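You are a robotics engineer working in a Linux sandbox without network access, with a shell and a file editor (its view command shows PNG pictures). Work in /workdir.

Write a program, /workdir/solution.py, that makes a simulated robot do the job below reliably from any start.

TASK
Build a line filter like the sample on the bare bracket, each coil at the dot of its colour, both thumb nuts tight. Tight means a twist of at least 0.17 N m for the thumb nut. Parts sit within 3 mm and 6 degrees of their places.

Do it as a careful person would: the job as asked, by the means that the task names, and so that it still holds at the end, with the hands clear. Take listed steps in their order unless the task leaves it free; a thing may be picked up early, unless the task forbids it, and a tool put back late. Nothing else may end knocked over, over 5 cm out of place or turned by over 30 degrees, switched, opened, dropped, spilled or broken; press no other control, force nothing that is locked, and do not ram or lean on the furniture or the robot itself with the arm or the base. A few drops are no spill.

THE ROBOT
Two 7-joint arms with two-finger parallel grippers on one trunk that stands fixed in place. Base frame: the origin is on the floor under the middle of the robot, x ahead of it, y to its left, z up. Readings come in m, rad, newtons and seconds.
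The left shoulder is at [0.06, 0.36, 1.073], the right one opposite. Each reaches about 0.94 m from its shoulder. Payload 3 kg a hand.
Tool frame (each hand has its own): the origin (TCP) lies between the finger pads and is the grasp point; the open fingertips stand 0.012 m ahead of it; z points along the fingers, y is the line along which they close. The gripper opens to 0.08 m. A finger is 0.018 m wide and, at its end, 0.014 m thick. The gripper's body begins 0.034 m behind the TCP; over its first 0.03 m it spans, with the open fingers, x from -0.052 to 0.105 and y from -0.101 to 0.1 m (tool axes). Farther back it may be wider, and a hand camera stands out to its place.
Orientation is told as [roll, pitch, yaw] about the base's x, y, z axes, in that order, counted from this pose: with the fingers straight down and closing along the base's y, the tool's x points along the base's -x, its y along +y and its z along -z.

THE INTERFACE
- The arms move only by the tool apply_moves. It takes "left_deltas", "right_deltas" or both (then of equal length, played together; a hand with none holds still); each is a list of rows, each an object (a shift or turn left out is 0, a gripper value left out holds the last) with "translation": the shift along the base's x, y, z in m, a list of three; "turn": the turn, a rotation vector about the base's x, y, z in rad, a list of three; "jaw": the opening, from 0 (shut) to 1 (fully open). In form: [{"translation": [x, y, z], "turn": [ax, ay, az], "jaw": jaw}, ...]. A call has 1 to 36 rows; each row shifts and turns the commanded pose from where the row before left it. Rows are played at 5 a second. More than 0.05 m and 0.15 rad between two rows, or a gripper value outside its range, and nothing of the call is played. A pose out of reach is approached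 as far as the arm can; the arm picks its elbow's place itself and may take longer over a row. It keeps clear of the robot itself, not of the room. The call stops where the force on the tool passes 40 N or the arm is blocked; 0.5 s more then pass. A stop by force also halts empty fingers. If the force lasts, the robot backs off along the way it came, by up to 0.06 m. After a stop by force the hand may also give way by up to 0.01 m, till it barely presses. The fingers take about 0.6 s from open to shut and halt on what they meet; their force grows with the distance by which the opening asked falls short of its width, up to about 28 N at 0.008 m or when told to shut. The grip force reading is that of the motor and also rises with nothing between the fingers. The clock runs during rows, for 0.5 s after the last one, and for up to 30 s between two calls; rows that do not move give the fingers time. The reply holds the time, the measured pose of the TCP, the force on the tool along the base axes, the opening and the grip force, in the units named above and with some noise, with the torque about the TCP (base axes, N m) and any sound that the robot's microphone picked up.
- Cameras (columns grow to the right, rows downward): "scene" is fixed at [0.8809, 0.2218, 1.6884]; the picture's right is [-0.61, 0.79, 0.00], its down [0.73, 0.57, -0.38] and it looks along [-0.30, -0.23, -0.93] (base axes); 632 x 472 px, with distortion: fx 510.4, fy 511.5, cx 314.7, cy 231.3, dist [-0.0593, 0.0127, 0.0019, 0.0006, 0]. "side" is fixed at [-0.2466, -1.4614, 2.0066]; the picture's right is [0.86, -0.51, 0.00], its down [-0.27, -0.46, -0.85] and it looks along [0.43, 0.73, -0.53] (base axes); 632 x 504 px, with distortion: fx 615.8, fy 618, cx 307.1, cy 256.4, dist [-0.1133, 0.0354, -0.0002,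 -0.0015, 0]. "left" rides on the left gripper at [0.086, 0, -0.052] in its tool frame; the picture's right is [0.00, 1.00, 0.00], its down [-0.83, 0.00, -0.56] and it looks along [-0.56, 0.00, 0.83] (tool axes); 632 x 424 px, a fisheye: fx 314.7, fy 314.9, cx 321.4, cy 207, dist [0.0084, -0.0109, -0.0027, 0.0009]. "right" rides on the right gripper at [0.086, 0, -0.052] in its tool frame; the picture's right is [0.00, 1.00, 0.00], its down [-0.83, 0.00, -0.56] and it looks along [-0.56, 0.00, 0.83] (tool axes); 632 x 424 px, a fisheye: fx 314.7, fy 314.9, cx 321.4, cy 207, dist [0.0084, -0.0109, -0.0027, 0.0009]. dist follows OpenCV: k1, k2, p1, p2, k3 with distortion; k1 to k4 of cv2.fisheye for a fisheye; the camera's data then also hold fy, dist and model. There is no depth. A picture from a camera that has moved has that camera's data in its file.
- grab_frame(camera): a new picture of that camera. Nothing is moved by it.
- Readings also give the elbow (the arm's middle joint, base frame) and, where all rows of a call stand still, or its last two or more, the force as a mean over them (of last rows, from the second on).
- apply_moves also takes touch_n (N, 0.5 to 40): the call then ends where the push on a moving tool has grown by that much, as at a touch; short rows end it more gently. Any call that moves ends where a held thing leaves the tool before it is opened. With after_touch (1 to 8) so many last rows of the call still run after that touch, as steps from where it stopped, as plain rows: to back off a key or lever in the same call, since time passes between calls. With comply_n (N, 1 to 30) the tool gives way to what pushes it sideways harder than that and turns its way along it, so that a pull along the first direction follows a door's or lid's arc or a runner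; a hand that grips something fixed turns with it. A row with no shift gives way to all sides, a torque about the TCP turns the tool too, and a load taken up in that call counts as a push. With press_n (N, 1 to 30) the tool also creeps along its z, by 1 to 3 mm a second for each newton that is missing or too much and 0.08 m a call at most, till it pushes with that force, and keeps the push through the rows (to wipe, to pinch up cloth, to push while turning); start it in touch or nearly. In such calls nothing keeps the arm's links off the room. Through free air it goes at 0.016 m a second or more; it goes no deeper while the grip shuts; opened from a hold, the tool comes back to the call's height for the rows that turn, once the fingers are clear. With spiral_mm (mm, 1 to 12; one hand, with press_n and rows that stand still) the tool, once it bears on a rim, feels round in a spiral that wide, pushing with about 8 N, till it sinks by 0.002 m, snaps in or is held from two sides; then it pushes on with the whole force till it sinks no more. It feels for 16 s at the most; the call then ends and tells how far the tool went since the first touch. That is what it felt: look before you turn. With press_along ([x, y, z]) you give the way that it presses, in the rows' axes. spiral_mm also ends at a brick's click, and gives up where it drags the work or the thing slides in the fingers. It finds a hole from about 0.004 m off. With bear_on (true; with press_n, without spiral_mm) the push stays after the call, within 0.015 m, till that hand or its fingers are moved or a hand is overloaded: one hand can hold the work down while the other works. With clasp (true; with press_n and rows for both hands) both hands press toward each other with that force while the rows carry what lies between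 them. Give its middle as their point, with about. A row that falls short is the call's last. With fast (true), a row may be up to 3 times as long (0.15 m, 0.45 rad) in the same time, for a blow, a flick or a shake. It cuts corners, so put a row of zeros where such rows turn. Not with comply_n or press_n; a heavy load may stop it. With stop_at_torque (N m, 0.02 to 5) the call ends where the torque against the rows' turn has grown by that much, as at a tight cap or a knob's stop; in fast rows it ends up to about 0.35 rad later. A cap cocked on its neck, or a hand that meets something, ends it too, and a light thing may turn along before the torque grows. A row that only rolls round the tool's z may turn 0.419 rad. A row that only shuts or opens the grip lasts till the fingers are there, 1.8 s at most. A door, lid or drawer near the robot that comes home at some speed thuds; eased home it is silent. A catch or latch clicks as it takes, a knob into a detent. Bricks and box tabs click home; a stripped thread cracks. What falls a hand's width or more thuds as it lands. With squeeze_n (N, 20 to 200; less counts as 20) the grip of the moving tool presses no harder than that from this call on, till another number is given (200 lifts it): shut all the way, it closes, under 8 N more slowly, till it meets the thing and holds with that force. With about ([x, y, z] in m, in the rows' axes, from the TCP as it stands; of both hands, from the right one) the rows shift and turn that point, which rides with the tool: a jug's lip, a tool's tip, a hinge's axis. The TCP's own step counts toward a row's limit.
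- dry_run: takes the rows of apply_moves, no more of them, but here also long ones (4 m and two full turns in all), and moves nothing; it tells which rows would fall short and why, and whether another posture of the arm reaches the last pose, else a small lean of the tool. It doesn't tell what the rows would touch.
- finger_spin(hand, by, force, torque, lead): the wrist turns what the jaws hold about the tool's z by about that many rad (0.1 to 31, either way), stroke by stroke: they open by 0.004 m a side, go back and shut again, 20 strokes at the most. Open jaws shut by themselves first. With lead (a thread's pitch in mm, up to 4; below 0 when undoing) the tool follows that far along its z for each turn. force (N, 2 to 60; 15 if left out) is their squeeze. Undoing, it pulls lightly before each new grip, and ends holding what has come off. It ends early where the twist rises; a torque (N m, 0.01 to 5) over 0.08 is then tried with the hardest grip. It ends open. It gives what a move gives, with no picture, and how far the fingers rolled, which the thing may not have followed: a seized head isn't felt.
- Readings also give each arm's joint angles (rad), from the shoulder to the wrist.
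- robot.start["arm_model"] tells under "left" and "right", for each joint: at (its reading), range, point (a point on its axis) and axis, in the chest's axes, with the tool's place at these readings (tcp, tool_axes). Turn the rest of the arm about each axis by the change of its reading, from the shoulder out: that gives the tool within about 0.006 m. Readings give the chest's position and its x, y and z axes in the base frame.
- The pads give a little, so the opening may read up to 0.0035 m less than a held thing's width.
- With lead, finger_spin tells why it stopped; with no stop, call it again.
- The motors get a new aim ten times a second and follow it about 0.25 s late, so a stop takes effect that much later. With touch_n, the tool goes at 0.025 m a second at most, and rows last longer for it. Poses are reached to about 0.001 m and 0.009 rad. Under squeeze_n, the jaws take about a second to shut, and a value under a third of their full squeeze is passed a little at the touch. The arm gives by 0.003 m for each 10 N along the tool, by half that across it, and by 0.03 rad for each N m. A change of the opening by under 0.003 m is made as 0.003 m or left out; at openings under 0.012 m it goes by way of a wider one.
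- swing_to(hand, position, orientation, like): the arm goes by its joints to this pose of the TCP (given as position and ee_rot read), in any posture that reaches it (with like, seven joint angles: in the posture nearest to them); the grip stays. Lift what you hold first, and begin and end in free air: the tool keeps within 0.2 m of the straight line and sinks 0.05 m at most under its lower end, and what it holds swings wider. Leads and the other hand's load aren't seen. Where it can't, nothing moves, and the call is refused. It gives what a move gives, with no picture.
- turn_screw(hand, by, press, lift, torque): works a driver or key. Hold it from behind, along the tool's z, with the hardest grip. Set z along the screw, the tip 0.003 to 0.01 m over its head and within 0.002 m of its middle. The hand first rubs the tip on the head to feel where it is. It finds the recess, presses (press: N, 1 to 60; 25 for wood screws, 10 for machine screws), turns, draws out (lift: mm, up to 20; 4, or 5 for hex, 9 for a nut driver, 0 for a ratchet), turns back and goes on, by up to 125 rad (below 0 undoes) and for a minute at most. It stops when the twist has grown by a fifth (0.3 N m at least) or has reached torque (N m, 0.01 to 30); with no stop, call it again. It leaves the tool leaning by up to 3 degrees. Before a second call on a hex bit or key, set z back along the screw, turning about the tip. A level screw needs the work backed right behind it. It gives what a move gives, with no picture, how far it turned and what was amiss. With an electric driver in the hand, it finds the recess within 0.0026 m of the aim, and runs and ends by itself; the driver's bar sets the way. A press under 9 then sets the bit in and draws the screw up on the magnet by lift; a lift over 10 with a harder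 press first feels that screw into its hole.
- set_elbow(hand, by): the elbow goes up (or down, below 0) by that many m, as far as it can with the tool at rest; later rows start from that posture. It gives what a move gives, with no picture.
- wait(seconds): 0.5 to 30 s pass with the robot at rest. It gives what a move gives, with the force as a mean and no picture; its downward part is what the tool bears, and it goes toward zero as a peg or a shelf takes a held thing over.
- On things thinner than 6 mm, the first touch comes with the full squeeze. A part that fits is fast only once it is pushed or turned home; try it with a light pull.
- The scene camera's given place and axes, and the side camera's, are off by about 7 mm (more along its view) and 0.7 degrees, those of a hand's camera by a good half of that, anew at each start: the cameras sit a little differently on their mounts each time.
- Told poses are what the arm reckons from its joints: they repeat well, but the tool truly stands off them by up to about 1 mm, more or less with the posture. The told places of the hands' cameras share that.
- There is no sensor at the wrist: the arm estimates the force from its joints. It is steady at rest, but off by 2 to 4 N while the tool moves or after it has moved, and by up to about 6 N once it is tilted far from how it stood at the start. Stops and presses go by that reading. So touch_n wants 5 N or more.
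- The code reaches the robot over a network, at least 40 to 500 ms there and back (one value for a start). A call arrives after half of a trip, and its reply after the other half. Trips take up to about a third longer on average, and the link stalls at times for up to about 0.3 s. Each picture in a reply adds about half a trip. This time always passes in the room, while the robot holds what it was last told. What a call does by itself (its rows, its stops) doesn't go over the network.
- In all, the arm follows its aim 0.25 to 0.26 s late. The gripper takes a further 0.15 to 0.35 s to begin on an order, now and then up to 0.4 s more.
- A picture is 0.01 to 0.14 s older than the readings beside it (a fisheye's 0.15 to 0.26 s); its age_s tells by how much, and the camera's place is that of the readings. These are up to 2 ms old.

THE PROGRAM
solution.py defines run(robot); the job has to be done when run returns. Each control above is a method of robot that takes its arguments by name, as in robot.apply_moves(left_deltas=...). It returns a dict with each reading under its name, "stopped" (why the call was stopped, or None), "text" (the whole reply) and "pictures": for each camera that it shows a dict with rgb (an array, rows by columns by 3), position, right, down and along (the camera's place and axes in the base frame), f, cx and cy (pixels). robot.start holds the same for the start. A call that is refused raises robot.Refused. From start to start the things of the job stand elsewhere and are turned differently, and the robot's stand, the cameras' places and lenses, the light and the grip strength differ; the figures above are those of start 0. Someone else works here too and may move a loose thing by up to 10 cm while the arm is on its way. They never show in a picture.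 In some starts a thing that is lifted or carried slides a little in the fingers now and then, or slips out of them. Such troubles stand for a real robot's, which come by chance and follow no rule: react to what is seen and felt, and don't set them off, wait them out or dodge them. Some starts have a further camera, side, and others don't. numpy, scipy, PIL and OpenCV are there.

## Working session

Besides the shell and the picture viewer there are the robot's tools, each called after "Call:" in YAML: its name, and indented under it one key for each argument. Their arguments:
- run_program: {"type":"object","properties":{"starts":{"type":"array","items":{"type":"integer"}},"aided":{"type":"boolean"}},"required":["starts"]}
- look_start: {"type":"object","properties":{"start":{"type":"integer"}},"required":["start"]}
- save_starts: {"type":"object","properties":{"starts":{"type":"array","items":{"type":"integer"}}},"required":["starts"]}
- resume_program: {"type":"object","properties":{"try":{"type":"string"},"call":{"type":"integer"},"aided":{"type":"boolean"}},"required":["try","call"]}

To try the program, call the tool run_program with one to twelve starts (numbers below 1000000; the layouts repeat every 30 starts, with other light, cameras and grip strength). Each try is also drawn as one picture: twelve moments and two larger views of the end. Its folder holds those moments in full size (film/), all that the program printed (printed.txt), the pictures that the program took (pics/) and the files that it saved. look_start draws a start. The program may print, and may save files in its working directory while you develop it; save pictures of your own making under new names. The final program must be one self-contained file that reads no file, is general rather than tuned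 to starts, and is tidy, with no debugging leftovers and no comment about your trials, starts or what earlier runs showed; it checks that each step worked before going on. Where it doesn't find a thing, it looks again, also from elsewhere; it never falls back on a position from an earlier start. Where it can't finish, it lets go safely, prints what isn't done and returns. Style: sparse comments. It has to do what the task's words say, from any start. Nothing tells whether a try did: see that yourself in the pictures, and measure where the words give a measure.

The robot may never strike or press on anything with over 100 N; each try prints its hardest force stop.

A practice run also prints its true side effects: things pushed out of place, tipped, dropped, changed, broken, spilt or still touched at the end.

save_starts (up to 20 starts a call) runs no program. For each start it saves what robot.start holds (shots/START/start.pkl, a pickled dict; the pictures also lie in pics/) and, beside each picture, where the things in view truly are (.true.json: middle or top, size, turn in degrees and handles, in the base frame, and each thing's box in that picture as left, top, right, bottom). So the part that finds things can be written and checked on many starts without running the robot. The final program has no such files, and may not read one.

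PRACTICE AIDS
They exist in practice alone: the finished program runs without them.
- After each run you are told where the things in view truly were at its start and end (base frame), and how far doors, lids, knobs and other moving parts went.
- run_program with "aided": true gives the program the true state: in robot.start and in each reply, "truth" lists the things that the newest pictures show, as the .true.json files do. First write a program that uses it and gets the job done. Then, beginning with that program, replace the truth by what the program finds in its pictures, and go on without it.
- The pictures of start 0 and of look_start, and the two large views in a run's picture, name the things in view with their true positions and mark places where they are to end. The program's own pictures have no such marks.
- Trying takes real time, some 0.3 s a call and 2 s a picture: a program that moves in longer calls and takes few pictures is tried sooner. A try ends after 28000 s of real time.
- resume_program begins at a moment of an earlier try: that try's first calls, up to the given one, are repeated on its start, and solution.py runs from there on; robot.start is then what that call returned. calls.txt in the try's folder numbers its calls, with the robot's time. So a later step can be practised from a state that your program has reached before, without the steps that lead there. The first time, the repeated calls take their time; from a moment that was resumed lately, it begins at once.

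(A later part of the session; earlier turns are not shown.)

```bash
cd /workdir/dev; wc -l src/*.py; cat build.sh; cat src/10_geometry.py src/20_shapes.py src/25_things.py
```

```text
   69 src/10_geometry.py
  201 src/20_shapes.py
   90 src/25_things.py
  264 src/30_vision.py
  164 src/35_finding.py
  159 src/40_hand.py
  189 src/50_plan.py
  533 src/60_job.py
 1669 total
#!/bin/sh
cd /workdir/dev; cat src/*.py > main.py
"""Builds a line filter on the bare bracket: core, coils, yoke, clamp strap, thumb nuts."""
import copy
import itertools
from collections import namedtuple

import cv2
import numpy as np
from numpy.linalg import inv, norm
from scipy.fft import fft2, ifft2
from scipy.ndimage import distance_transform_edt, maximum_filter, maximum_filter1d
from scipy.optimize import least_squares
from scipy.spatial.transform import Rotation

MM = 1e-3
DEG = np.pi / 180
BENCH = 0.76
X, Y, Z = np.eye(3)
DOWN = np.diag([-1.0, 1.0, -1.0])


class Trouble(Exception):
    """A step did not work."""


# ---------------------------------------------------------------- poses

def pose(p=(0, 0, 0), turn=(0, 0, 0)):
    """A 4 x 4 pose from a place and a rotation matrix or vector."""
    T = np.eye(4)
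    T[:3, :3] = turn if np.ndim(turn) == 2 else Rotation.from_rotvec(turn).as_matrix()
    T[:3, 3] = p
    return T


def apply(T, points):
    return np.asarray(points) @ T[:3, :3].T + T[:3, 3]


def shifted(T, by):
    return pose(by) @ T


def rotvec(R):
    return Rotation.from_matrix(R[:3, :3]).as_rotvec()


def wrap(angle, period=2 * np.pi):
    return (angle + period / 2) % period - period / 2


def yaw_of(T):
    return np.arctan2(T[1, 0], T[0, 0])


def tool_axes(heading, lean=(0, 0, 0)):
    """Fingers down, turned by heading about the vertical and then leant over."""
    return (Rotation.from_rotvec(lean) * Rotation.from_rotvec(heading * Z)).as_matrix() @ DOWN


def lean_of(T):
    return np.arccos(np.clip(-T[2, 2], -1, 1))


def heading_and_lean(T):
    axis = np.cross(-Z, T[:3, 2])
    lean = axis / max(norm(axis), 1e-9) * lean_of(T)
    return yaw_of(Rotation.from_rotvec(-lean).as_matrix() @ T[:3, :3] @ DOWN), lean


# ---------------------------------------------------------------- shapes (drawn in mm)

def rect(width, depth, x=0.0, y=0.0):
    return np.array([[-1, -1], [1, -1], [1, 1], [-1, 1]]) * [width / 2, depth / 2] + [x, y]


def ring(radius, x=0.0, y=0.0, corners=24):
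    a = np.arange(corners) * 2 * np.pi / corners
    return np.stack([x + radius * np.cos(a), y + radius * np.sin(a)], 1)


class Shape:
    """Upright convex prisms, with points sampled along their edges and over their faces."""

    def __init__(self):
        self.solids, self.rounds = [], []
        self.edges = np.zeros((0, 6))
        self.skin = np.zeros((0, 3))
        self.tones = np.zeros(0, str)

    def line(self, a, b, step=2.0):
        a, b = np.array(a, float), np.array(b, float)
        count = max(1, round(norm(b - a) / step))
        points = a + np.outer((np.arange(count) + 0.5) / count, b - a)
        along = np.tile((b - a) / norm(b - a), (count, 1))
        self.edges = np.vstack([self.edges, np.hstack([points * MM, along])])

    def loop(self, outline, z, step=2.0):
        for a, b in zip(outline, np.roll(outline, -1, 0)):
            self.line([*a, z], [*b, z], step)

    def solid(self, outline, z0, z1, tone=''):
        side = np.roll(outline, -1, 0) - outline
        normals = np.stack([side[:, 1], -side[:, 0], 0 * side[:, 0]], 1) / norm(side, axis=1)[:, None]
        offsets = (normals[:, :2] * outline).sum(1)
        self.solids.append((np.vstack([normals, Z, -Z]), np.r_[offsets, z1, -z0] * MM))

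        def spread(lo, hi):
            return np.linspace(lo, hi, int((hi - lo) / 4) + 2)

        rim = np.vstack([a + np.outer(spread(0, norm(d))[:-1], d / norm(d)) for a, d in zip(outline, side)])
        grid = np.array(list(itertools.product(*map(spread, outline.min(0), outline.max(0)))))
        grid = grid[(grid @ normals[:, :2].T < offsets - 1).all(1)]
        layers = [(rim, z) for z in spread(z0, z1)] + [(grid, z0), (grid, z1)]
        skin = np.vstack([np.c_[points, np.full(len(points), z)] for points, z in layers])
        self.skin = np.vstack([self.skin, skin * MM])
        self.tones = np.r_[self.tones, [tone] * len(skin)]

    def prism(self, outline, z0, z1, tone='', step=2.0):
        self.solid(outline, z0, z1, tone)
        self.loop(outline, z0, step)
        self.loop(outline, z1, step)
        for corner in outline:
            self.line([*corner, z0], [*corner, z1], step)

    def barrel(self, radius, x, z0, z1, tone=''):
        self.solid(ring(radius, x), z0, z1, tone)
        self.rounds.append(np.array([radius, x, 0, z0, z1]) * MM)

    def outline(self, eye):
        """Edge points and directions, with the flanks of round parts as seen from eye."""
        edges = [self.edges]
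        for radius, x, y, z0, z1 in self.rounds:
            toward = np.arctan2(eye[1] - y, eye[0] - x)
            aside = np.arccos(min(radius / np.hypot(eye[0] - x, eye[1] - y), 1))
            for a in (toward - aside, toward + aside):
                edges += [[x + radius * np.cos(a), y + radius * np.sin(a), z, *Z]
                          for z in np.arange(z0 + 1.5 * MM, z1 - MM, 2 * MM)]
        return np.vstack(edges)

    def contains(self, points):
        return np.any([(points @ normals.T < offsets).all(1) for normals, offsets in self.solids], 0)

    def hides(self, points, eye, grow=-0.08 * MM):
        hidden = np.zeros(len(points), bool)
        for normals, offsets in self.solids:
            rate = normals @ (eye - points).T
            at = (offsets[:, None] + grow - normals @ points.T) / np.where(abs(rate) < 1e-12, 1e-12, rate)
            entering = rate < -1e-12
            hidden |= np.where(entering, at, 0).max(0).clip(0) < np.where(entering, 1, at).min(0).clip(None, 1)
        return hidden


SEAT_Z = 16
STUD_X = 51.2
STUD_TOP = 99.4
LEG_X = 24
DOT_Y = -32


def bracket_shape():
    s = Shape()
    s.prism(rect(150.3, 84.2), 0, 12.8, 'board', 4)
    s.solid(rect(124, 32), 13, 15.7)
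    s.loop(rect(124.2, 31.9), 15.7, 4)
    s.loop(rect(65.6, 25.5), 20.6, 4)
    for k in (-1, 1):
        s.solid(rect(69, 1.8, 0, k * 13.7), SEAT_Z, 20.5)
        s.solid(rect(1.8, 29, k * 33.8, 0), SEAT_Z, 20.5)
        s.prism(ring(5.05, 0, k * STUD_X, 6)[::-1, ::-1], 15.7, 85.5, step=5)
        s.barrel(2.5, k * STUD_X, 85.5, STUD_TOP - 1)
        s.loop(ring(1.5, k * STUD_X, 0, 8), STUD_TOP)
        s.loop(ring(6, k * LEG_X, DOT_Y, 16), 14)
    return s


def core_shape():
    s = Shape()
    s.solid(rect(62, 22), 0, 14, 'iron')
    s.loop(rect(62.2, 22), 0)
    s.loop(rect(34, 22), 14)
    for k in (-1, 1):
        s.solid(rect(14, 22, k * LEG_X), 0, 56, 'iron')
        s.loop(rect(14.1, 22, k * 24.07), 56)
        for y in (-11, 11):
            s.line([k * 31, y, 0], [k * 31, y, 56])
            s.line([k * 17, y, 14], [k * 17, y, 56])
    return s


def coil_shape(colour):
    s = Shape()
    bends = rect(20.4, 28.4)
    tape = np.vstack([bend + np.roll(ring(5, corners=12), -6 - 3 * k, 0)[:4] for k, bend in enumerate(bends)])
    s.solid(tape, 7.8, 32.2, colour)
    s.solid(0.97 * tape, 1.5, 38.5)
    s.rounds += [np.array([5, *bend, 7.8, 32.2]) * MM for bend in bends]
    s.loop(tape, 7.8, 3)
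    s.loop(tape, 32.2, 3)
    for z0, z1, face in ((0, 1.5, 0), (38.5, 40, 40)):
        s.solid(rect(32, 40), z0, z1)
        s.loop(rect(15, 23), face, 1.2)
        for k in (-1, 1):
            s.line([k * 16.1, -17, face], [k * 16.1, 17, face])
            s.line([-13, k * 20.1, face], [13, k * 20.1, face])
    return s


def yoke_shape():
    s = Shape()
    s.prism(rect(62.25, 22), 0, 14, 'iron')
    return s


def strap_shape():
    s = Shape()
    s.solid(rect(122, 29), 6, 9, 'steel')
    s.loop(rect(122.35, 29), 9, 3)
    s.loop(rect(121.4, 28.4), 6, 3)
    for k in (-1, 1):
        s.solid(rect(72, 2, 0, k * 13.5), 0, 6, 'steel')
        s.line([-36, k * 14.5, 0], [36, k * 14.5, 0], 4)
        s.line([-36, k * 12.5, 0], [36, k * 12.5, 0], 4)
        for z in (6, 9):
            s.loop(ring(3.3, k * STUD_X, 0, 20), z)
    return s


def nut_shape():
    s = Shape()
    s.barrel(12.1, 0, 4.1, 13, 'brass')
    s.barrel(6.4, 0, 0, 4.1, 'brass')
    for radius, z in ((12.2, 4.1), (12.2, 13), (6.5, 0), (6.5, 4), (2.8, 0), (2.8, 13)):
        s.loop(ring(radius, corners=36 if radius > 10 else 16), z)
    return s


def finger_shape(gap):
    s = Shape()
    for k in (-1, 1):
        s.solid(rect(20, 15, 0, k * (gap / MM / 2 + 7.5)), -7, 11)
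        s.solid(rect(22, 27, 0, k * (gap / MM / 2 + 13.5)), -37, -7)
    return s


def pad_shape(gap):
    """The sharp edges of the black finger pads."""
    s = Shape()
    for k in (-1, 1):
        y = k * gap / MM / 2
        s.line([9, y + k * 9.52, -3.4], [9, y + k * 9.52, 7.3], 1)
        s.line([7, y + k * 9.0, -5.4], [-7, y + k * 9.0, -5.4], 1.4)
        s.line([-9, y + k * 7.5, -5.6], [-9, y + k * 3.5, -5.6], 0.8)
        s.line([9, y + k * 7.5, 9.4], [9, y + k * 3.5, 9.4], 0.8)
    return s


def sample_shape():
    s = bracket_shape()
    s.solid(rect(62, 22), SEAT_Z, 86)
    for x in (-LEG_X, LEG_X):
        s.solid(rect(32, 40, x), 30, 70)
    s.solid(rect(122, 29), 86, 89)
    s.loop(rect(80, 29), 89, 4)
    for x in (-STUD_X, STUD_X):
        s.barrel(12, x, 93.5, 102, 'brass')
        s.loop(ring(12, x), 102)
    s.solid(rect(82, 14, 0, 31), 14, 135)
    return s


class Thing:
    """A shape with its pose.

    grips: (point in mm, closing direction, width in mm); twins: the turns that leave it the same;
    falls: the turns that lay it on its other sides.
    """

    def __init__(self, name, shape, grips=(), twins=(), falls=()):
        self.name, self.shape = name, shape
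        self.round = 'nut' in name
        self.middle = (shape.skin.min(0) + shape.skin.max(0)) / 2
        self.radius = norm(shape.skin - self.middle, axis=1).max()
        self.twins = [pose(self.middle) @ pose(turn=np.multiply(turn, DEG)) @ pose(-self.middle)
                      for turn in (0 * Z, *twins)]
        self.rests = [self.laid(pose(turn=np.multiply(turn, DEG)), 0 * Z) for turn in (0 * Z, *falls)]
        self.grips = []
        for (point, axis, width), S in itertools.product(grips, self.twins):
            point, axis = apply(S, np.multiply(point, MM)), S[:3, :3] @ axis
            if not any(np.allclose(point, p) and abs(axis @ a) > 0.999 for p, a, _ in self.grips):
                self.grips.append((point, axis, width * MM))
        self.T = self.last = None

    def cloud(self, T=None):
        return apply(self.T if T is None else T, self.shape.skin)

    def frame(self, T):
        return pose(apply(T, self.middle))

    def spins(self, T):
        """Whether a turn about the vertical makes no difference."""
        return self.round and abs(T[2, 2]) > 0.9

    def uprightness(self, T):
        return max((T @ S)[2, 2] for S in self.twins)

    def tipped(self, T, turn):
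        """T tipped up over its lowest edge, or None unless the thing would surely fall back from there."""
        points = self.cloud(T) - self.cloud(T).mean(0)
        turns = Rotation.from_rotvec(np.outer(np.linspace(0, 1 + 0.15 / (norm(turn) + 1e-9), 20), turn))
        if (np.diff((turns.as_matrix()[:, 2] @ points.T).min(1)) > 0).any():
            return None
        tipped = pose(turn=turn) @ T
        low = self.cloud(tipped)[:, 2] < self.cloud(tipped)[:, 2].min() + 0.1 * MM
        foot = np.r_[self.cloud(T)[low, :2].mean(0), self.cloud(T)[:, 2].min()]
        return shifted(tipped, foot - self.cloud(tipped)[low].mean(0))

    def tilts(self):
        """Poses at all tilts in which the thing may come to lie, a few mm apart."""
        corners = np.array(list(itertools.product((-1, 1), repeat=3))) * np.ptp(self.shape.skin, axis=0) / 2
        poses, heights = [], np.full((1, 8), np.inf)
        for T in self.rests + [pose(turn=R) for R in Rotation.random(3000, 0).as_matrix()]:
            if (corners @ T[2, :3]).max() < 0.045 and abs(heights - corners @ T[2, :3]).max(1).min() > 4 * MM:
                poses.append(self.laid(T, 0 * Z))
                heights = np.vstack([heights, *[corners @ (T @ S)[2, :3] for S in self.twins]])
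        return poses

    def lies_alike(self, T, other):
        return (norm(apply(T, self.middle) - apply(other, self.middle)) < 0.01
                and abs(self.uprightness(T) - self.uprightness(other)) < 0.3)

    def laid(self, T, spot):
        """The pose turned like T that stands on the spot."""
        return shifted(T, spot - np.r_[apply(T, self.middle)[:2], self.cloud(T)[:, 2].min()])


def make_things():
    half_turns = [180 * Z, 180 * X, 180 * Y]
    coil = dict(grips=[((0, 0, 40), Y, 40), ((0, 0, 40), X, 32), ((12, 0, 36), Y, 40), ((0, 15, 36), X, 32),
                       ((12, 0, 20), Z, 40), ((0, 16, 20), Z, 40)],
                twins=half_turns, falls=[90 * X, 90 * Y])
    nut = dict(shape=nut_shape(), grips=[((0, 0, 14.5), Y, 24)],
               twins=[a * Z for a in range(15, 360, 15)], falls=[180 * X, 90 * X])
    things = [
        Thing('sample', sample_shape()),
        Thing('bracket', bracket_shape()),
        Thing('red coil', coil_shape('red'), **coil),
        Thing('green coil', coil_shape('green'), **coil),
        Thing('first nut', **nut),
        Thing('second nut', **nut),
        Thing('core', core_shape(), twins=[180 * Z], falls=[90 * X, 90 * Y, 180 * X],
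              grips=[((22.5, 0, 52), Y, 22), ((0, 0, 50), X, 62), ((0, 8, 44), X, 62), ((25, 0, 6), Y, 22),
                     ((0, 8, 7), Z, 14)]),
        Thing('strap', strap_shape(), twins=[180 * Z], falls=[180 * X],
              grips=[((x, 0, 13), Y, 29) for x in (0, 26, 50)]),
        Thing('yoke', yoke_shape(), twins=half_turns, falls=[90 * X, 90 * Y],
              grips=[((0, 0, 14), Y, 22), ((18, 0, 14), Y, 22), ((0, 0, 14), X, 62), ((0, 10, 12), X, 62),
                     ((0, 10, 7), Z, 14)])]
    return {thing.name: thing for thing in things}
```

```bash
cd /workdir/dev; cat src/30_vision.py src/35_finding.py
```

```text
# ---------------------------------------------------------------- pictures

CAMERA = pose([0.0863, 0, -0.052], Rotation.from_euler('ZYX', [np.pi / 2, 0, -0.5967]).as_matrix())


class View:
    """A fisheye picture from a hand, with that hand's pose and opening."""

    def __init__(self, picture, tcp, gap, mount):
        self.rgb = picture['rgb']
        self.focal = np.array([picture['f'], picture['fy']])
        self.centre = np.array([picture['cx'], picture['cy']])
        self.lens = np.r_[picture['dist'][::-1], 1]
        axes = np.array([picture['right'], picture['down'], picture['along']]).T
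        self.tool = pose(tcp, Rotation.from_matrix(axes).as_matrix() @ CAMERA[:3, :3].T)
        middle = self.rgb[40:300:4, 140:500:4].reshape(-1, 3)
        self.white = np.median(middle[middle[:, 1] >= np.median(middle[:, 1])], 0)
        self.gap = gap
        self.fingers = finger_shape(gap)
        self.fields = {}
        self.set_mount(mount)

    def set_mount(self, mount):
        camera = self.tool @ CAMERA @ pose(mount[:3], mount[3:6])
        self.eye, self.axes = camera[:3, 3], camera[:3, :3]

    def project(self, points):
        q = (points - self.eye) @ self.axes
        r = np.hypot(q[..., 0], q[..., 1]) + 1e-12
        angle = np.arctan2(r, q[..., 2])
        bent = angle * np.polyval(self.lens, np.minimum(angle * angle, 2.2))
        return q[..., :2] * (bent / r)[..., None] * self.focal + self.centre

    def on_level(self, pixels, z):
        d = (pixels - self.centre) / self.focal
        angle = r = norm(d, axis=-1) + 1e-12
        for _ in range(4):
            angle = r / np.polyval(self.lens, angle * angle)
        ray = np.c_[d * (np.sin(angle) / r)[:, None], np.cos(angle)] @ self.axes.T
        return self.eye + ray * ((z - self.eye[2]) / ray[:, 2])[:, None]

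    def inside(self, pixels):
        u, v = pixels[..., 0], pixels[..., 1]
        rows, columns = self.rgb.shape[:2]
        return ((u > 4) & (u < columns - 5) & (v > 4) & (v < rows - 40)
                & (norm(pixels - self.centre, axis=-1) < 310))

    def sees(self, points, others=()):
        """Which points are in the picture and not behind the fingers or other things."""
        seen = self.inside(self.project(points))
        for shape, T in [(self.fingers, self.tool), *others]:
            back = inv(T)
            seen[seen] = ~shape.hides(apply(back, points[seen]), apply(back, self.eye), 0.2 * MM)
        return seen

    def laid_flat(self, grid):
        """The picture as it falls on a grid of points, and which of them it shows well."""
        fingers = np.zeros(self.rgb.shape[:2], np.uint8)
        for u, v in self.project(apply(self.tool, self.fingers.skin)):
            cv2.circle(fingers, (int(u), int(v)), 12, 1, -1)
        pixels = self.project(grid)
        seen = self.inside(pixels) & (sample(fingers, pixels, cv2.INTER_NEAREST) == 0)
        return sample(self.rgb, pixels, cv2.INTER_LINEAR), seen & (norm(grid - self.eye, axis=2) < 0.48)

    def colours(self, points):
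        """The colours at these points, relative to the bench's."""
        u, v = np.rint(self.project(points)).astype(int).T
        return self.rgb[v, u] / self.white

    def edges(self, shape, T, others=()):
        """The edge points of a shape in view, with their pixels and their directions there."""
        eye = apply(inv(T), self.eye)
        edges = shape.outline(eye)
        edges = edges[~shape.hides(edges[:, :3], eye)]
        edges = edges[self.sees(apply(T, edges[:, :3]), others)]
        points = apply(T, edges[:, :3])
        pixels = self.project(points)
        along = self.project(points + 0.1 * MM * edges[:, 3:] @ T[:3, :3].T) - pixels
        return points, pixels, along / (norm(along, axis=1)[:, None] + 1e-12)

    def field(self, blur):
        if blur not in self.fields:
            self.fields[blur] = cv2.GaussianBlur(edge_field(self.rgb), (0, 0), blur)
        return self.fields[blur]

    def support(self, pixels, along, blur):
        """How strongly the picture shows an edge of that direction at each pixel."""
        field = self.field(blur)
        u = np.rint(pixels[..., 0]).astype(int).clip(0, field.shape[1] - 1)
        v = np.rint(pixels[..., 1]).astype(int).clip(0, field.shape[0] - 1)
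        found = field[v, u]
        return (found[..., 0] * (along[:, 1] ** 2 - along[:, 0] ** 2)
                - found[..., 1] * 2 * along[:, 0] * along[:, 1])

    def nearest_edges(self, pixels, along, within):
        """For each pixel: the normal, the offset of the picture's edge along it, a weight, the bright side."""
        normal = np.stack([-along[:, 1], along[:, 0]], 1)
        steps = np.arange(-np.ceil(2.5 * within) - 1, np.ceil(2.5 * within) + 1.1, 0.5)
        light = cv2.GaussianBlur(self.rgb.astype(np.float32) ** 2, (0, 0), 0.6)
        profile = sum(sample(light, pixels[:, None] + k * along[:, None] + steps[:, None] * normal[:, None])
                      for k in (-1.2, 0, 1.2)) / 3
        slope = (profile[:, 2:] - profile[:, :-2]) / (2 * np.sqrt(abs(profile).mean(1, keepdims=True) + 100))
        rise = norm(slope, axis=2)
        low, mid, high = rise[:, :-2], rise[:, 1:-1], rise[:, 2:]
        merit = ((mid > low) & (mid >= high)) * np.sqrt(mid) * np.exp(-0.5 * (steps[2:-2] / within) ** 2)
        best = np.arange(len(pixels)), merit.argmax(1)
        low, mid, high = low[best], mid[best], high[best]
        offset = steps[2:-2][best[1]] + 0.5 * np.clip((low - high) / (2 * (low + high - 2 * mid) - 1e-9), -1, 1)
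        weight = np.clip((mid - 3) / 15, 0, 1) * (merit.max(1) > 0)
        return normal, offset, weight, np.sign(slope[:, 1:-1][best].sum(1))


def sample(image, pixels, how=cv2.INTER_CUBIC):
    return cv2.remap(image, pixels.astype(np.float32), None, how, borderMode=cv2.BORDER_REPLICATE)


def edge_field(rgb):
    """Edge strength from 0 to 1, as a vector at twice the angle of the gradient."""
    image = cv2.GaussianBlur(np.log(rgb.astype(np.float32) + 60), (0, 0), 0.8)
    gx, gy = (cv2.Sobel(image, -1, k, 1 - k, scale=1 / 8) for k in (1, 0))
    xx, yy, xy = (gx * gx).sum(2), (gy * gy).sum(2), (gx * gy).sum(2)
    return np.dstack([xx - yy, 2 * xy]) / (xx + yy + 0.035 ** 2)[..., None]


def edge_score(views, shape, T, others=()):
    """Mean support for the shape's edges at this pose, and how many edge points were in view."""
    found = np.concatenate([view.support(*view.edges(shape, T, others)[1:], 0.6) for view in views])
    return (float(found.mean()) if len(found) else 0.0), len(found)


def pixel_rates(view, points, pixels, frame):
    """Pixel shifts for the three shifts and three turns of the frame."""
    axes = frame[:3, :3].T
    moves = [np.broadcast_to(a, points.shape) for a in axes] + [np.cross(a, points - frame[:3, 3]) for a in axes]
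    return np.stack([(view.project(points + 1e-5 * m) - pixels) / 1e-5 for m in moves], 2)


def nudged(T, frame, by):
    return frame @ pose(by[:3], by[3:]) @ inv(frame) @ T


def search(views, shape, T, frame, span, others=()):
    """The pose with the best edge support within span (three shifts, three turns of the frame)."""
    span = np.array(span, float)
    for _ in range(5):
        seen = [(view, *view.edges(shape, T, others)) for view in views]
        seen = [(view, pixels, along, pixel_rates(view, points, pixels, frame))
                for view, points, pixels, along in seen if len(points)]
        if not seen:
            break
        speed = np.sqrt((np.concatenate([s[3] for s in seen]) ** 2).sum(1).mean(0)) + 1e-9
        stride = max(1.0, (speed * span).max() / 8)
        counts = np.ceil(speed * span / stride).astype(int)
        trials = np.array(list(itertools.product(*[np.arange(-n, n + 1) for n in counts]))) * span / counts.clip(1)
        blur = max(1.0, round(0.7 * stride))
        score = sum(view.support(pixels + np.einsum('nuk,tk->tnu', rates, trials, optimize=True), along, blur).sum(1)
                    for view, pixels, along, rates in seen)
        best = trials[score.argmax()]
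        T = nudged(T, frame, best)
        frame = shifted(frame, frame[:3, :3] @ best[:3])
        if stride <= 1:
            break
        span = np.minimum(span, 2.5 * stride / speed) * 0.9
    return T


def refine(views, shape, T, frame, spread, others=()):
    """Least-squares fit to the pictures' edges; spread is how far the pose may be off along the frame's axes."""
    spread = np.r_[spread, 0.25]
    x = np.zeros(7)
    for within in (2.0, 1.4, 1.0, 1.0):
        rates, offsets, weights = [], [], []
        for view in views:
            points, pixels, along = view.edges(shape, nudged(T, frame, (x * spread)[:6]), others)
            if len(points):
                normal, offset, weight, bright = view.nearest_edges(pixels, along, within)
                moves = np.einsum('nu,nuk->nk', normal, pixel_rates(view, points, pixels, frame))
                rates.append(np.c_[moves, bright] * spread)
                offsets.append(offset - bright * x[6] * spread[6])
                weights.append(weight)
        if not rates:
            break
        rates, offsets, weights = np.vstack(rates), np.hstack(offsets), np.hstack(weights)
        step = np.zeros(7)
        for _ in range(8):
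            w = weights / (1 + ((offsets - rates @ step) / (0.7 * within)) ** 2) ** 2
            step = np.linalg.solve(rates.T @ (rates * w[:, None]) + np.eye(7), rates.T @ (w * offsets) - x)
        x += step
    return nudged(T, frame, (x * spread)[:6])


# ---------------------------------------------------------------- the camera's place on its hand

def level_grid(corner, size, step, z):
    x, y = (c + step * np.arange(int(s / step)) for c, s in zip(corner, size))
    return np.stack([*np.meshgrid(x, y, indexing='ij'), np.full((len(x), len(y)), z)], -1)


def bench_matches(views, middle, step, slack):
    """Pixel pairs that show the same spot of the bench's grain, for each pair of views."""
    grid = level_grid(np.subtract(middle, 0.19), (0.38, 0.38), step, BENCH)
    half, maps = round(0.013 / step), []
    for view in views:
        pixels = view.project(grid)
        grey = sample(view.rgb.astype(np.float32).mean(2), pixels)
        usable = view.inside(pixels) & (pixels[..., 1] < 295)
        usable &= (grey > 0.6 * np.percentile(grey[usable], 75)) & (grey < 253)
        grey = np.log(np.maximum(grey, 5))
        maps.append((cv2.GaussianBlur(grey, (0, 0), 1) - cv2.GaussianBlur(grey, (0, 0), 5),
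                     cv2.erode(usable.astype(np.uint8), np.ones((2 * half + 5,) * 2))))
    pairs, wide = [], half + slack
    for a, b in itertools.combinations(range(len(views)), 2):
        here, there = [], []
        for i, j in itertools.product(range(wide, len(grid) - wide, half + 2), repeat=2):
            if not (maps[a][1][i, j] and maps[b][1][i, j]):
                continue
            r = cv2.matchTemplate(maps[b][0][i - wide:i + wide + 1, j - wide:j + wide + 1],
                                  maps[a][0][i - half:i + half + 1, j - half:j + half + 1], cv2.TM_CCOEFF_NORMED)
            _, peak, _, (n, m) = cv2.minMaxLoc(r)
            if peak > 0.55 and 0 < min(m, n) and max(m, n) < 2 * slack:
                fine = [(lo - hi) / (2 * (lo + hi - 2 * peak) - 1e-9)
                        for lo, hi in ((r[m - 1, n], r[m + 1, n]), (r[m, n - 1], r[m, n + 1]))]
                here.append(grid[i, j])
                there.append(grid[i, j] + step * np.array([m + fine[0] - slack, n + fine[1] - slack, 0]))
        if len(here) > 5:
            pairs.append((views[a], views[a].project(np.array(here)), views[b], views[b].project(np.array(there))))
    return pairs


def calibrate(views, portrait, middle):
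    """The mount's error and the bench's height, from the bench's grain and the pads in portrait."""
    def misfit(x, pairs, pads=None):
        for view in (*views, portrait):
            view.set_mount(x)
        errors = [x / [0.01, 0.01, 0.01, 0.02, 0.02, 0.02, 0.002]]
        for a, here, b, there in pairs:
            apart = a.on_level(here, BENCH + x[6]) - b.on_level(there, BENCH + x[6])
            errors.append(apart[:, :2].ravel() / MM * min(1, np.sqrt(8 / len(here))))
        if pads:
            points, found, normal, weight = pads
            errors.append(((portrait.project(points) - found) * normal).sum(1) * weight * 1.5)
        return np.concatenate(errors)

    def solve(x, *args):
        x = least_squares(misfit, x, loss='cauchy', f_scale=0.5, x_scale=MM, args=args).x
        misfit(x, *args)
        return x

    x = solve(np.zeros(7), bench_matches(views, middle, 1.0 * MM, 26))
    pairs = bench_matches(views, middle, 0.7 * MM, 10)
    shape = pad_shape(portrait.gap)
    portrait.fingers = Shape()
    guess = search([portrait], shape, portrait.tool, pose(portrait.tool[:3, 3], portrait.axes),
                   [6 * MM, 6 * MM, 12 * MM, 0, 0, 0])
    x[:3] -= (guess - portrait.tool)[:3, 3] @ portrait.axes
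    misfit(x, pairs)
    for within in (2.5, 1.5, 1.0):
        points, pixels, along = portrait.edges(shape, portrait.tool)
        normal, offset, weight, _ = portrait.nearest_edges(pixels, along, within)
        x = solve(x, pairs, (points, pixels + normal * offset[:, None], normal, weight))
    good = len(pairs) >= 2 and edge_score([portrait], shape, portrait.tool)[0] > 0.5
    return x[:6], BENCH + x[6], good


# ---------------------------------------------------------------- finding things

CELL, LEVEL = 2 * MM, 3 * MM


def looks_like(tone, colours):
    """Which colours, relative to the bench's own, fit the tone."""
    r, g, b = np.moveaxis(colours, -1, 0)
    return {'red': (r > 1.4 * g) & (b > 0.75 * g), 'green': (g > 1.15 * r) & (g > 0.9 * b),
            'iron': (g < 0.72) & (r < 1.4 * g) & (r > 0.8 * g) & (b < 1.35 * g),
            'board': (g < 0.8) & (r > 1.08 * g), 'brass': (b < 0.8 * r) & (r < 1.8 * g) & (r > 0.3),
            'steel': (g > 0.3) & (r < 1.25 * g) & (b > 0.85 * g)}[tone]


def tone_score(views, shape, T, others=()):
    """The share of the shape's coloured faces that shows its colour."""
    shares = []
    for tone in set(shape.tones) - {''}:
        points, fits = shape.skin[shape.tones == tone], []
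        for view in views:
            front = apply(T, points[~shape.hides(points, apply(inv(T), view.eye))])
            fits += [looks_like(tone, view.colours(front[view.sees(front, others)]))]
        shares.append(np.concatenate(fits).sum() / (sum(map(len, fits)) + 1))
    return np.mean(shares)


def edge_layer(views, corner, size, z):
    """The mean edge field, as complex numbers, of the views laid flat at height z."""
    fine = level_grid(np.subtract(corner, CELL / 4), size, CELL / 2, z)
    total, weight = 0, 0.5
    for view in views:
        rgb, seen = view.laid_flat(fine)
        total = total + edge_field(rgb) * seen[..., None]
        weight = weight + seen
    field = cv2.GaussianBlur(np.float32(total / weight[..., None]), (0, 0), 1)
    field = cv2.resize(field, None, fx=0.5, fy=0.5, interpolation=cv2.INTER_AREA)
    return field[..., 0] + 1j * field[..., 1]


def tone_layer(views, tone, grid):
    """The share of the views that show the tone at each point of a grid."""
    flat = [view.laid_flat(grid) for view in views]
    fits = [looks_like(tone, rgb / view.white) & seen for view, (rgb, seen) in zip(views, flat)]
    return np.float32(np.sum(fits, 0) / (np.sum([seen for _, seen in flat], 0) + 0.1))


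def from_above(shape, T, steepest):
    """The edges seen from above, where they lie and, as complex numbers, how they face."""
    eye = apply(inv(T), [0.1, 0.1, 50])
    edges = shape.outline(eye)
    points, along = apply(T, edges[:, :3]), edges[:, 3:] @ T[:3, :3].T
    seen = ~shape.hides(apply(inv(T), points + 0.8 * MM * Z), eye, 0.5 * MM) & (abs(along[:, 2]) < steepest)
    return points[seen], (along[seen, 0] - 1j * along[seen, 1]) ** 2


def thinned(points, count):
    return points[np.linspace(0, len(points) - 1, min(count, len(points))).astype(int)]


class Overview:
    """Views of the whole bench, laid flat at any height and searched for outlines."""
    CORNER, SIZE = (0.48, -0.38), (0.54, 1.0)

    def __init__(self, groups):
        self.groups = groups
        self.views = [view for group in groups for view in group]
        self.grid = level_grid(self.CORNER, self.SIZE, CELL, BENCH)
        self.spectra = {}

    def spectrum(self, level):
        if level not in self.spectra:
            self.spectra[level] = fft2(edge_layer(self.views, self.CORNER, self.SIZE, BENCH + level * LEVEL))
        return self.spectra[level]

    def candidates(self, shape, rest, period, count):
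        """Poses of the shape, lying on the bench as in rest, at which its upper edges match best."""
        points, facing = from_above(shape, rest, 0.1)
        levels = np.rint(points[:, 2] / LEVEL)
        best, best_yaw = np.zeros((2, *self.grid.shape[:2]))
        for yaw in np.arange(0, period, 1.4 * CELL / norm(points[:, :2], axis=1).max()):
            cells = np.rint(apply(pose(turn=yaw * Z), points)[:, :2] / CELL).astype(int)
            total = 0
            for level in set(levels):
                here, stamp = levels == level, np.zeros(best.shape, np.complex64)
                np.add.at(stamp, tuple(cells[here].T), facing[here] * np.exp(-2j * yaw))
                total = total + self.spectrum(level) * fft2(stamp).conj()
            score = ifft2(total).real
            best_yaw[score > best] = yaw
            best = np.maximum(best, score)
        peaks = np.argwhere((best == maximum_filter(best, 11)) & (best > 0))
        peaks = peaks[np.argsort(-best[tuple(peaks.T)])[:count]]
        return [pose(self.grid[i, j], best_yaw[i, j] * Z) @ rest for i, j in peaks]

    def strewn(self, thing, room, count):
        """Poses at any tilt near where the thing was last, resting on what stands there, that match best."""
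        shape, corner, size = thing.shape, thing.last[:2] - 0.2, (0.4, 0.4)
        grid = level_grid(corner, size, CELL, BENCH)
        lifts = np.arange(60) * LEVEL
        edges = np.array([edge_layer(self.views, corner, size, BENCH + z) for z in lifts])
        tones = np.array([tone_layer(self.views, max(shape.tones), grid + z * Z) for z in lifts])
        floor = np.float32(-room.gaps(grid.reshape(-1, 3))[:, 0]).reshape(grid.shape[:2])
        floor = cv2.erode(floor, np.ones((4, 4))).clip(0, 0.105)
        columns = (norm(grid[..., :2] - thing.last[:2], axis=2) < 0.13) & (tones[:35].max(0) > 0.5)
        columns = np.flatnonzero(cv2.dilate(np.uint8(columns), np.ones((3, 3))))
        strides, found = np.array([len(grid), 1, floor.size]), []
        for rest in thing.tilts() if len(columns) else ():
            points, facing = (thinned(part, 60) for part in from_above(shape, rest, 0.75))
            skin, eye = thing.cloud(rest), apply(inv(rest), 50 * Z)
            under = thinned(skin[~shape.hides(shape.skin, apply(inv(rest), -50 * Z))], 50)
            faces = thinned(skin[~shape.hides(shape.skin, eye) & (shape.tones != '')], 12)
            for yaw in np.arange(0, 2 * np.pi, 2.6 * CELL / norm(points[:, :2], axis=1).max()):
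                P = pose(turn=yaw * Z)
                at_under, at_faces, at_points = (np.rint(apply(P, p) / [CELL, CELL, LEVEL]).astype(int) * strides
                                                 for p in (under, faces, points))
                lift = (floor.take(columns + at_under[:, :2].sum(1)[:, None]) - np.float32(under[:, 2:])).max(0).clip(0)
                cells = columns + np.rint(lift / LEVEL).astype(int) * floor.size
                tone = tones.take(cells + at_faces.sum(1)[:, None]).sum(0) / 12
                fit = np.argsort(-tone)[:600]
                score = (np.complex64(facing * np.exp(-2j * yaw)).conj() @ edges.take(cells[fit] + at_points.sum(1)[:, None])).real
                score *= np.minimum(1, tone[fit] / 0.6) / len(points)
                k = fit[score.argmax()]
                found.append((score.max(), shifted(P @ rest, grid.reshape(-1, 3)[columns[k]] + lift[k] * Z)))
        return [T for _, T in sorted(found, key=lambda item: -item[0])[:count]]

    def bare(self):
        """Where two views agree on the bench's grain."""
        def blur(image, sigma):
            return cv2.GaussianBlur(np.float32(image), (0, 0), sigma)

        fine = level_grid(self.CORNER, self.SIZE, 1.25 * MM, BENCH)
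        match = np.zeros(fine.shape[:2], np.float32)
        for group in self.groups:
            grains = []
            for view in group:
                rgb, seen = view.laid_flat(fine)
                grey = np.log(rgb.mean(2) + 20)
                grain = blur(grey, 0.9) - blur(grey, 4)
                seen &= rgb[..., 1] > view.white[1] / 2
                grains.append(seen * grain / np.sqrt(blur(grain ** 2, 3) + 0.004 ** 2))
            for a, b in itertools.combinations(grains, 2):
                match = np.maximum(match, blur(a * b, 5))
        return cv2.resize(match, self.grid.shape[1::-1], interpolation=cv2.INTER_AREA) > 0.35

    def confirm(self, thing, T, others, tilted=False):
        """Fits the thing near T; returns how well its edges and colours match, and the pose."""
        views = min(self.groups, key=lambda group: np.mean([norm(view.eye - T[:3, 3]) for view in group]))
        turn = 0.06 * (not thing.spins(T))
        T = search(views, thing.shape, T, thing.frame(T), [3 * MM, 3 * MM, 0, 0, 0, turn], others)
        for spread in [[3 * MM] * 3 + [0.15] * 3] * 2 if tilted else [[2 * MM, 2 * MM, 0.3 * MM, 1e-4, 1e-4, 0.03]]:
            T = refine(views, thing.shape, T, thing.frame(T), spread, others)
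        score, count = edge_score(views, thing.shape, T, others)
        tone = tone_score(views, thing.shape, T, others) / (0.15 if 'coil' in thing.name else 0.6)
        return score * min(1, count / 60) * min(1, tone), T

    def dot_contrast(self, T, others):
        """How much redder the spot of the dot at +x is than that at -x, on a bracket at T."""
        redness = []
        for x in (LEG_X, -LEG_X):
            points = apply(T, np.c_[ring(3, x, DOT_Y, 8), np.full(8, 14)] * MM)
            r, g, _ = np.vstack([view.colours(points[view.sees(points, others)]) for view in self.views]).T
            redness.append(np.median((r - g) / (r + g + 0.01)) if len(r) else np.nan)
        return np.nan_to_num(redness[0] - redness[1])
```

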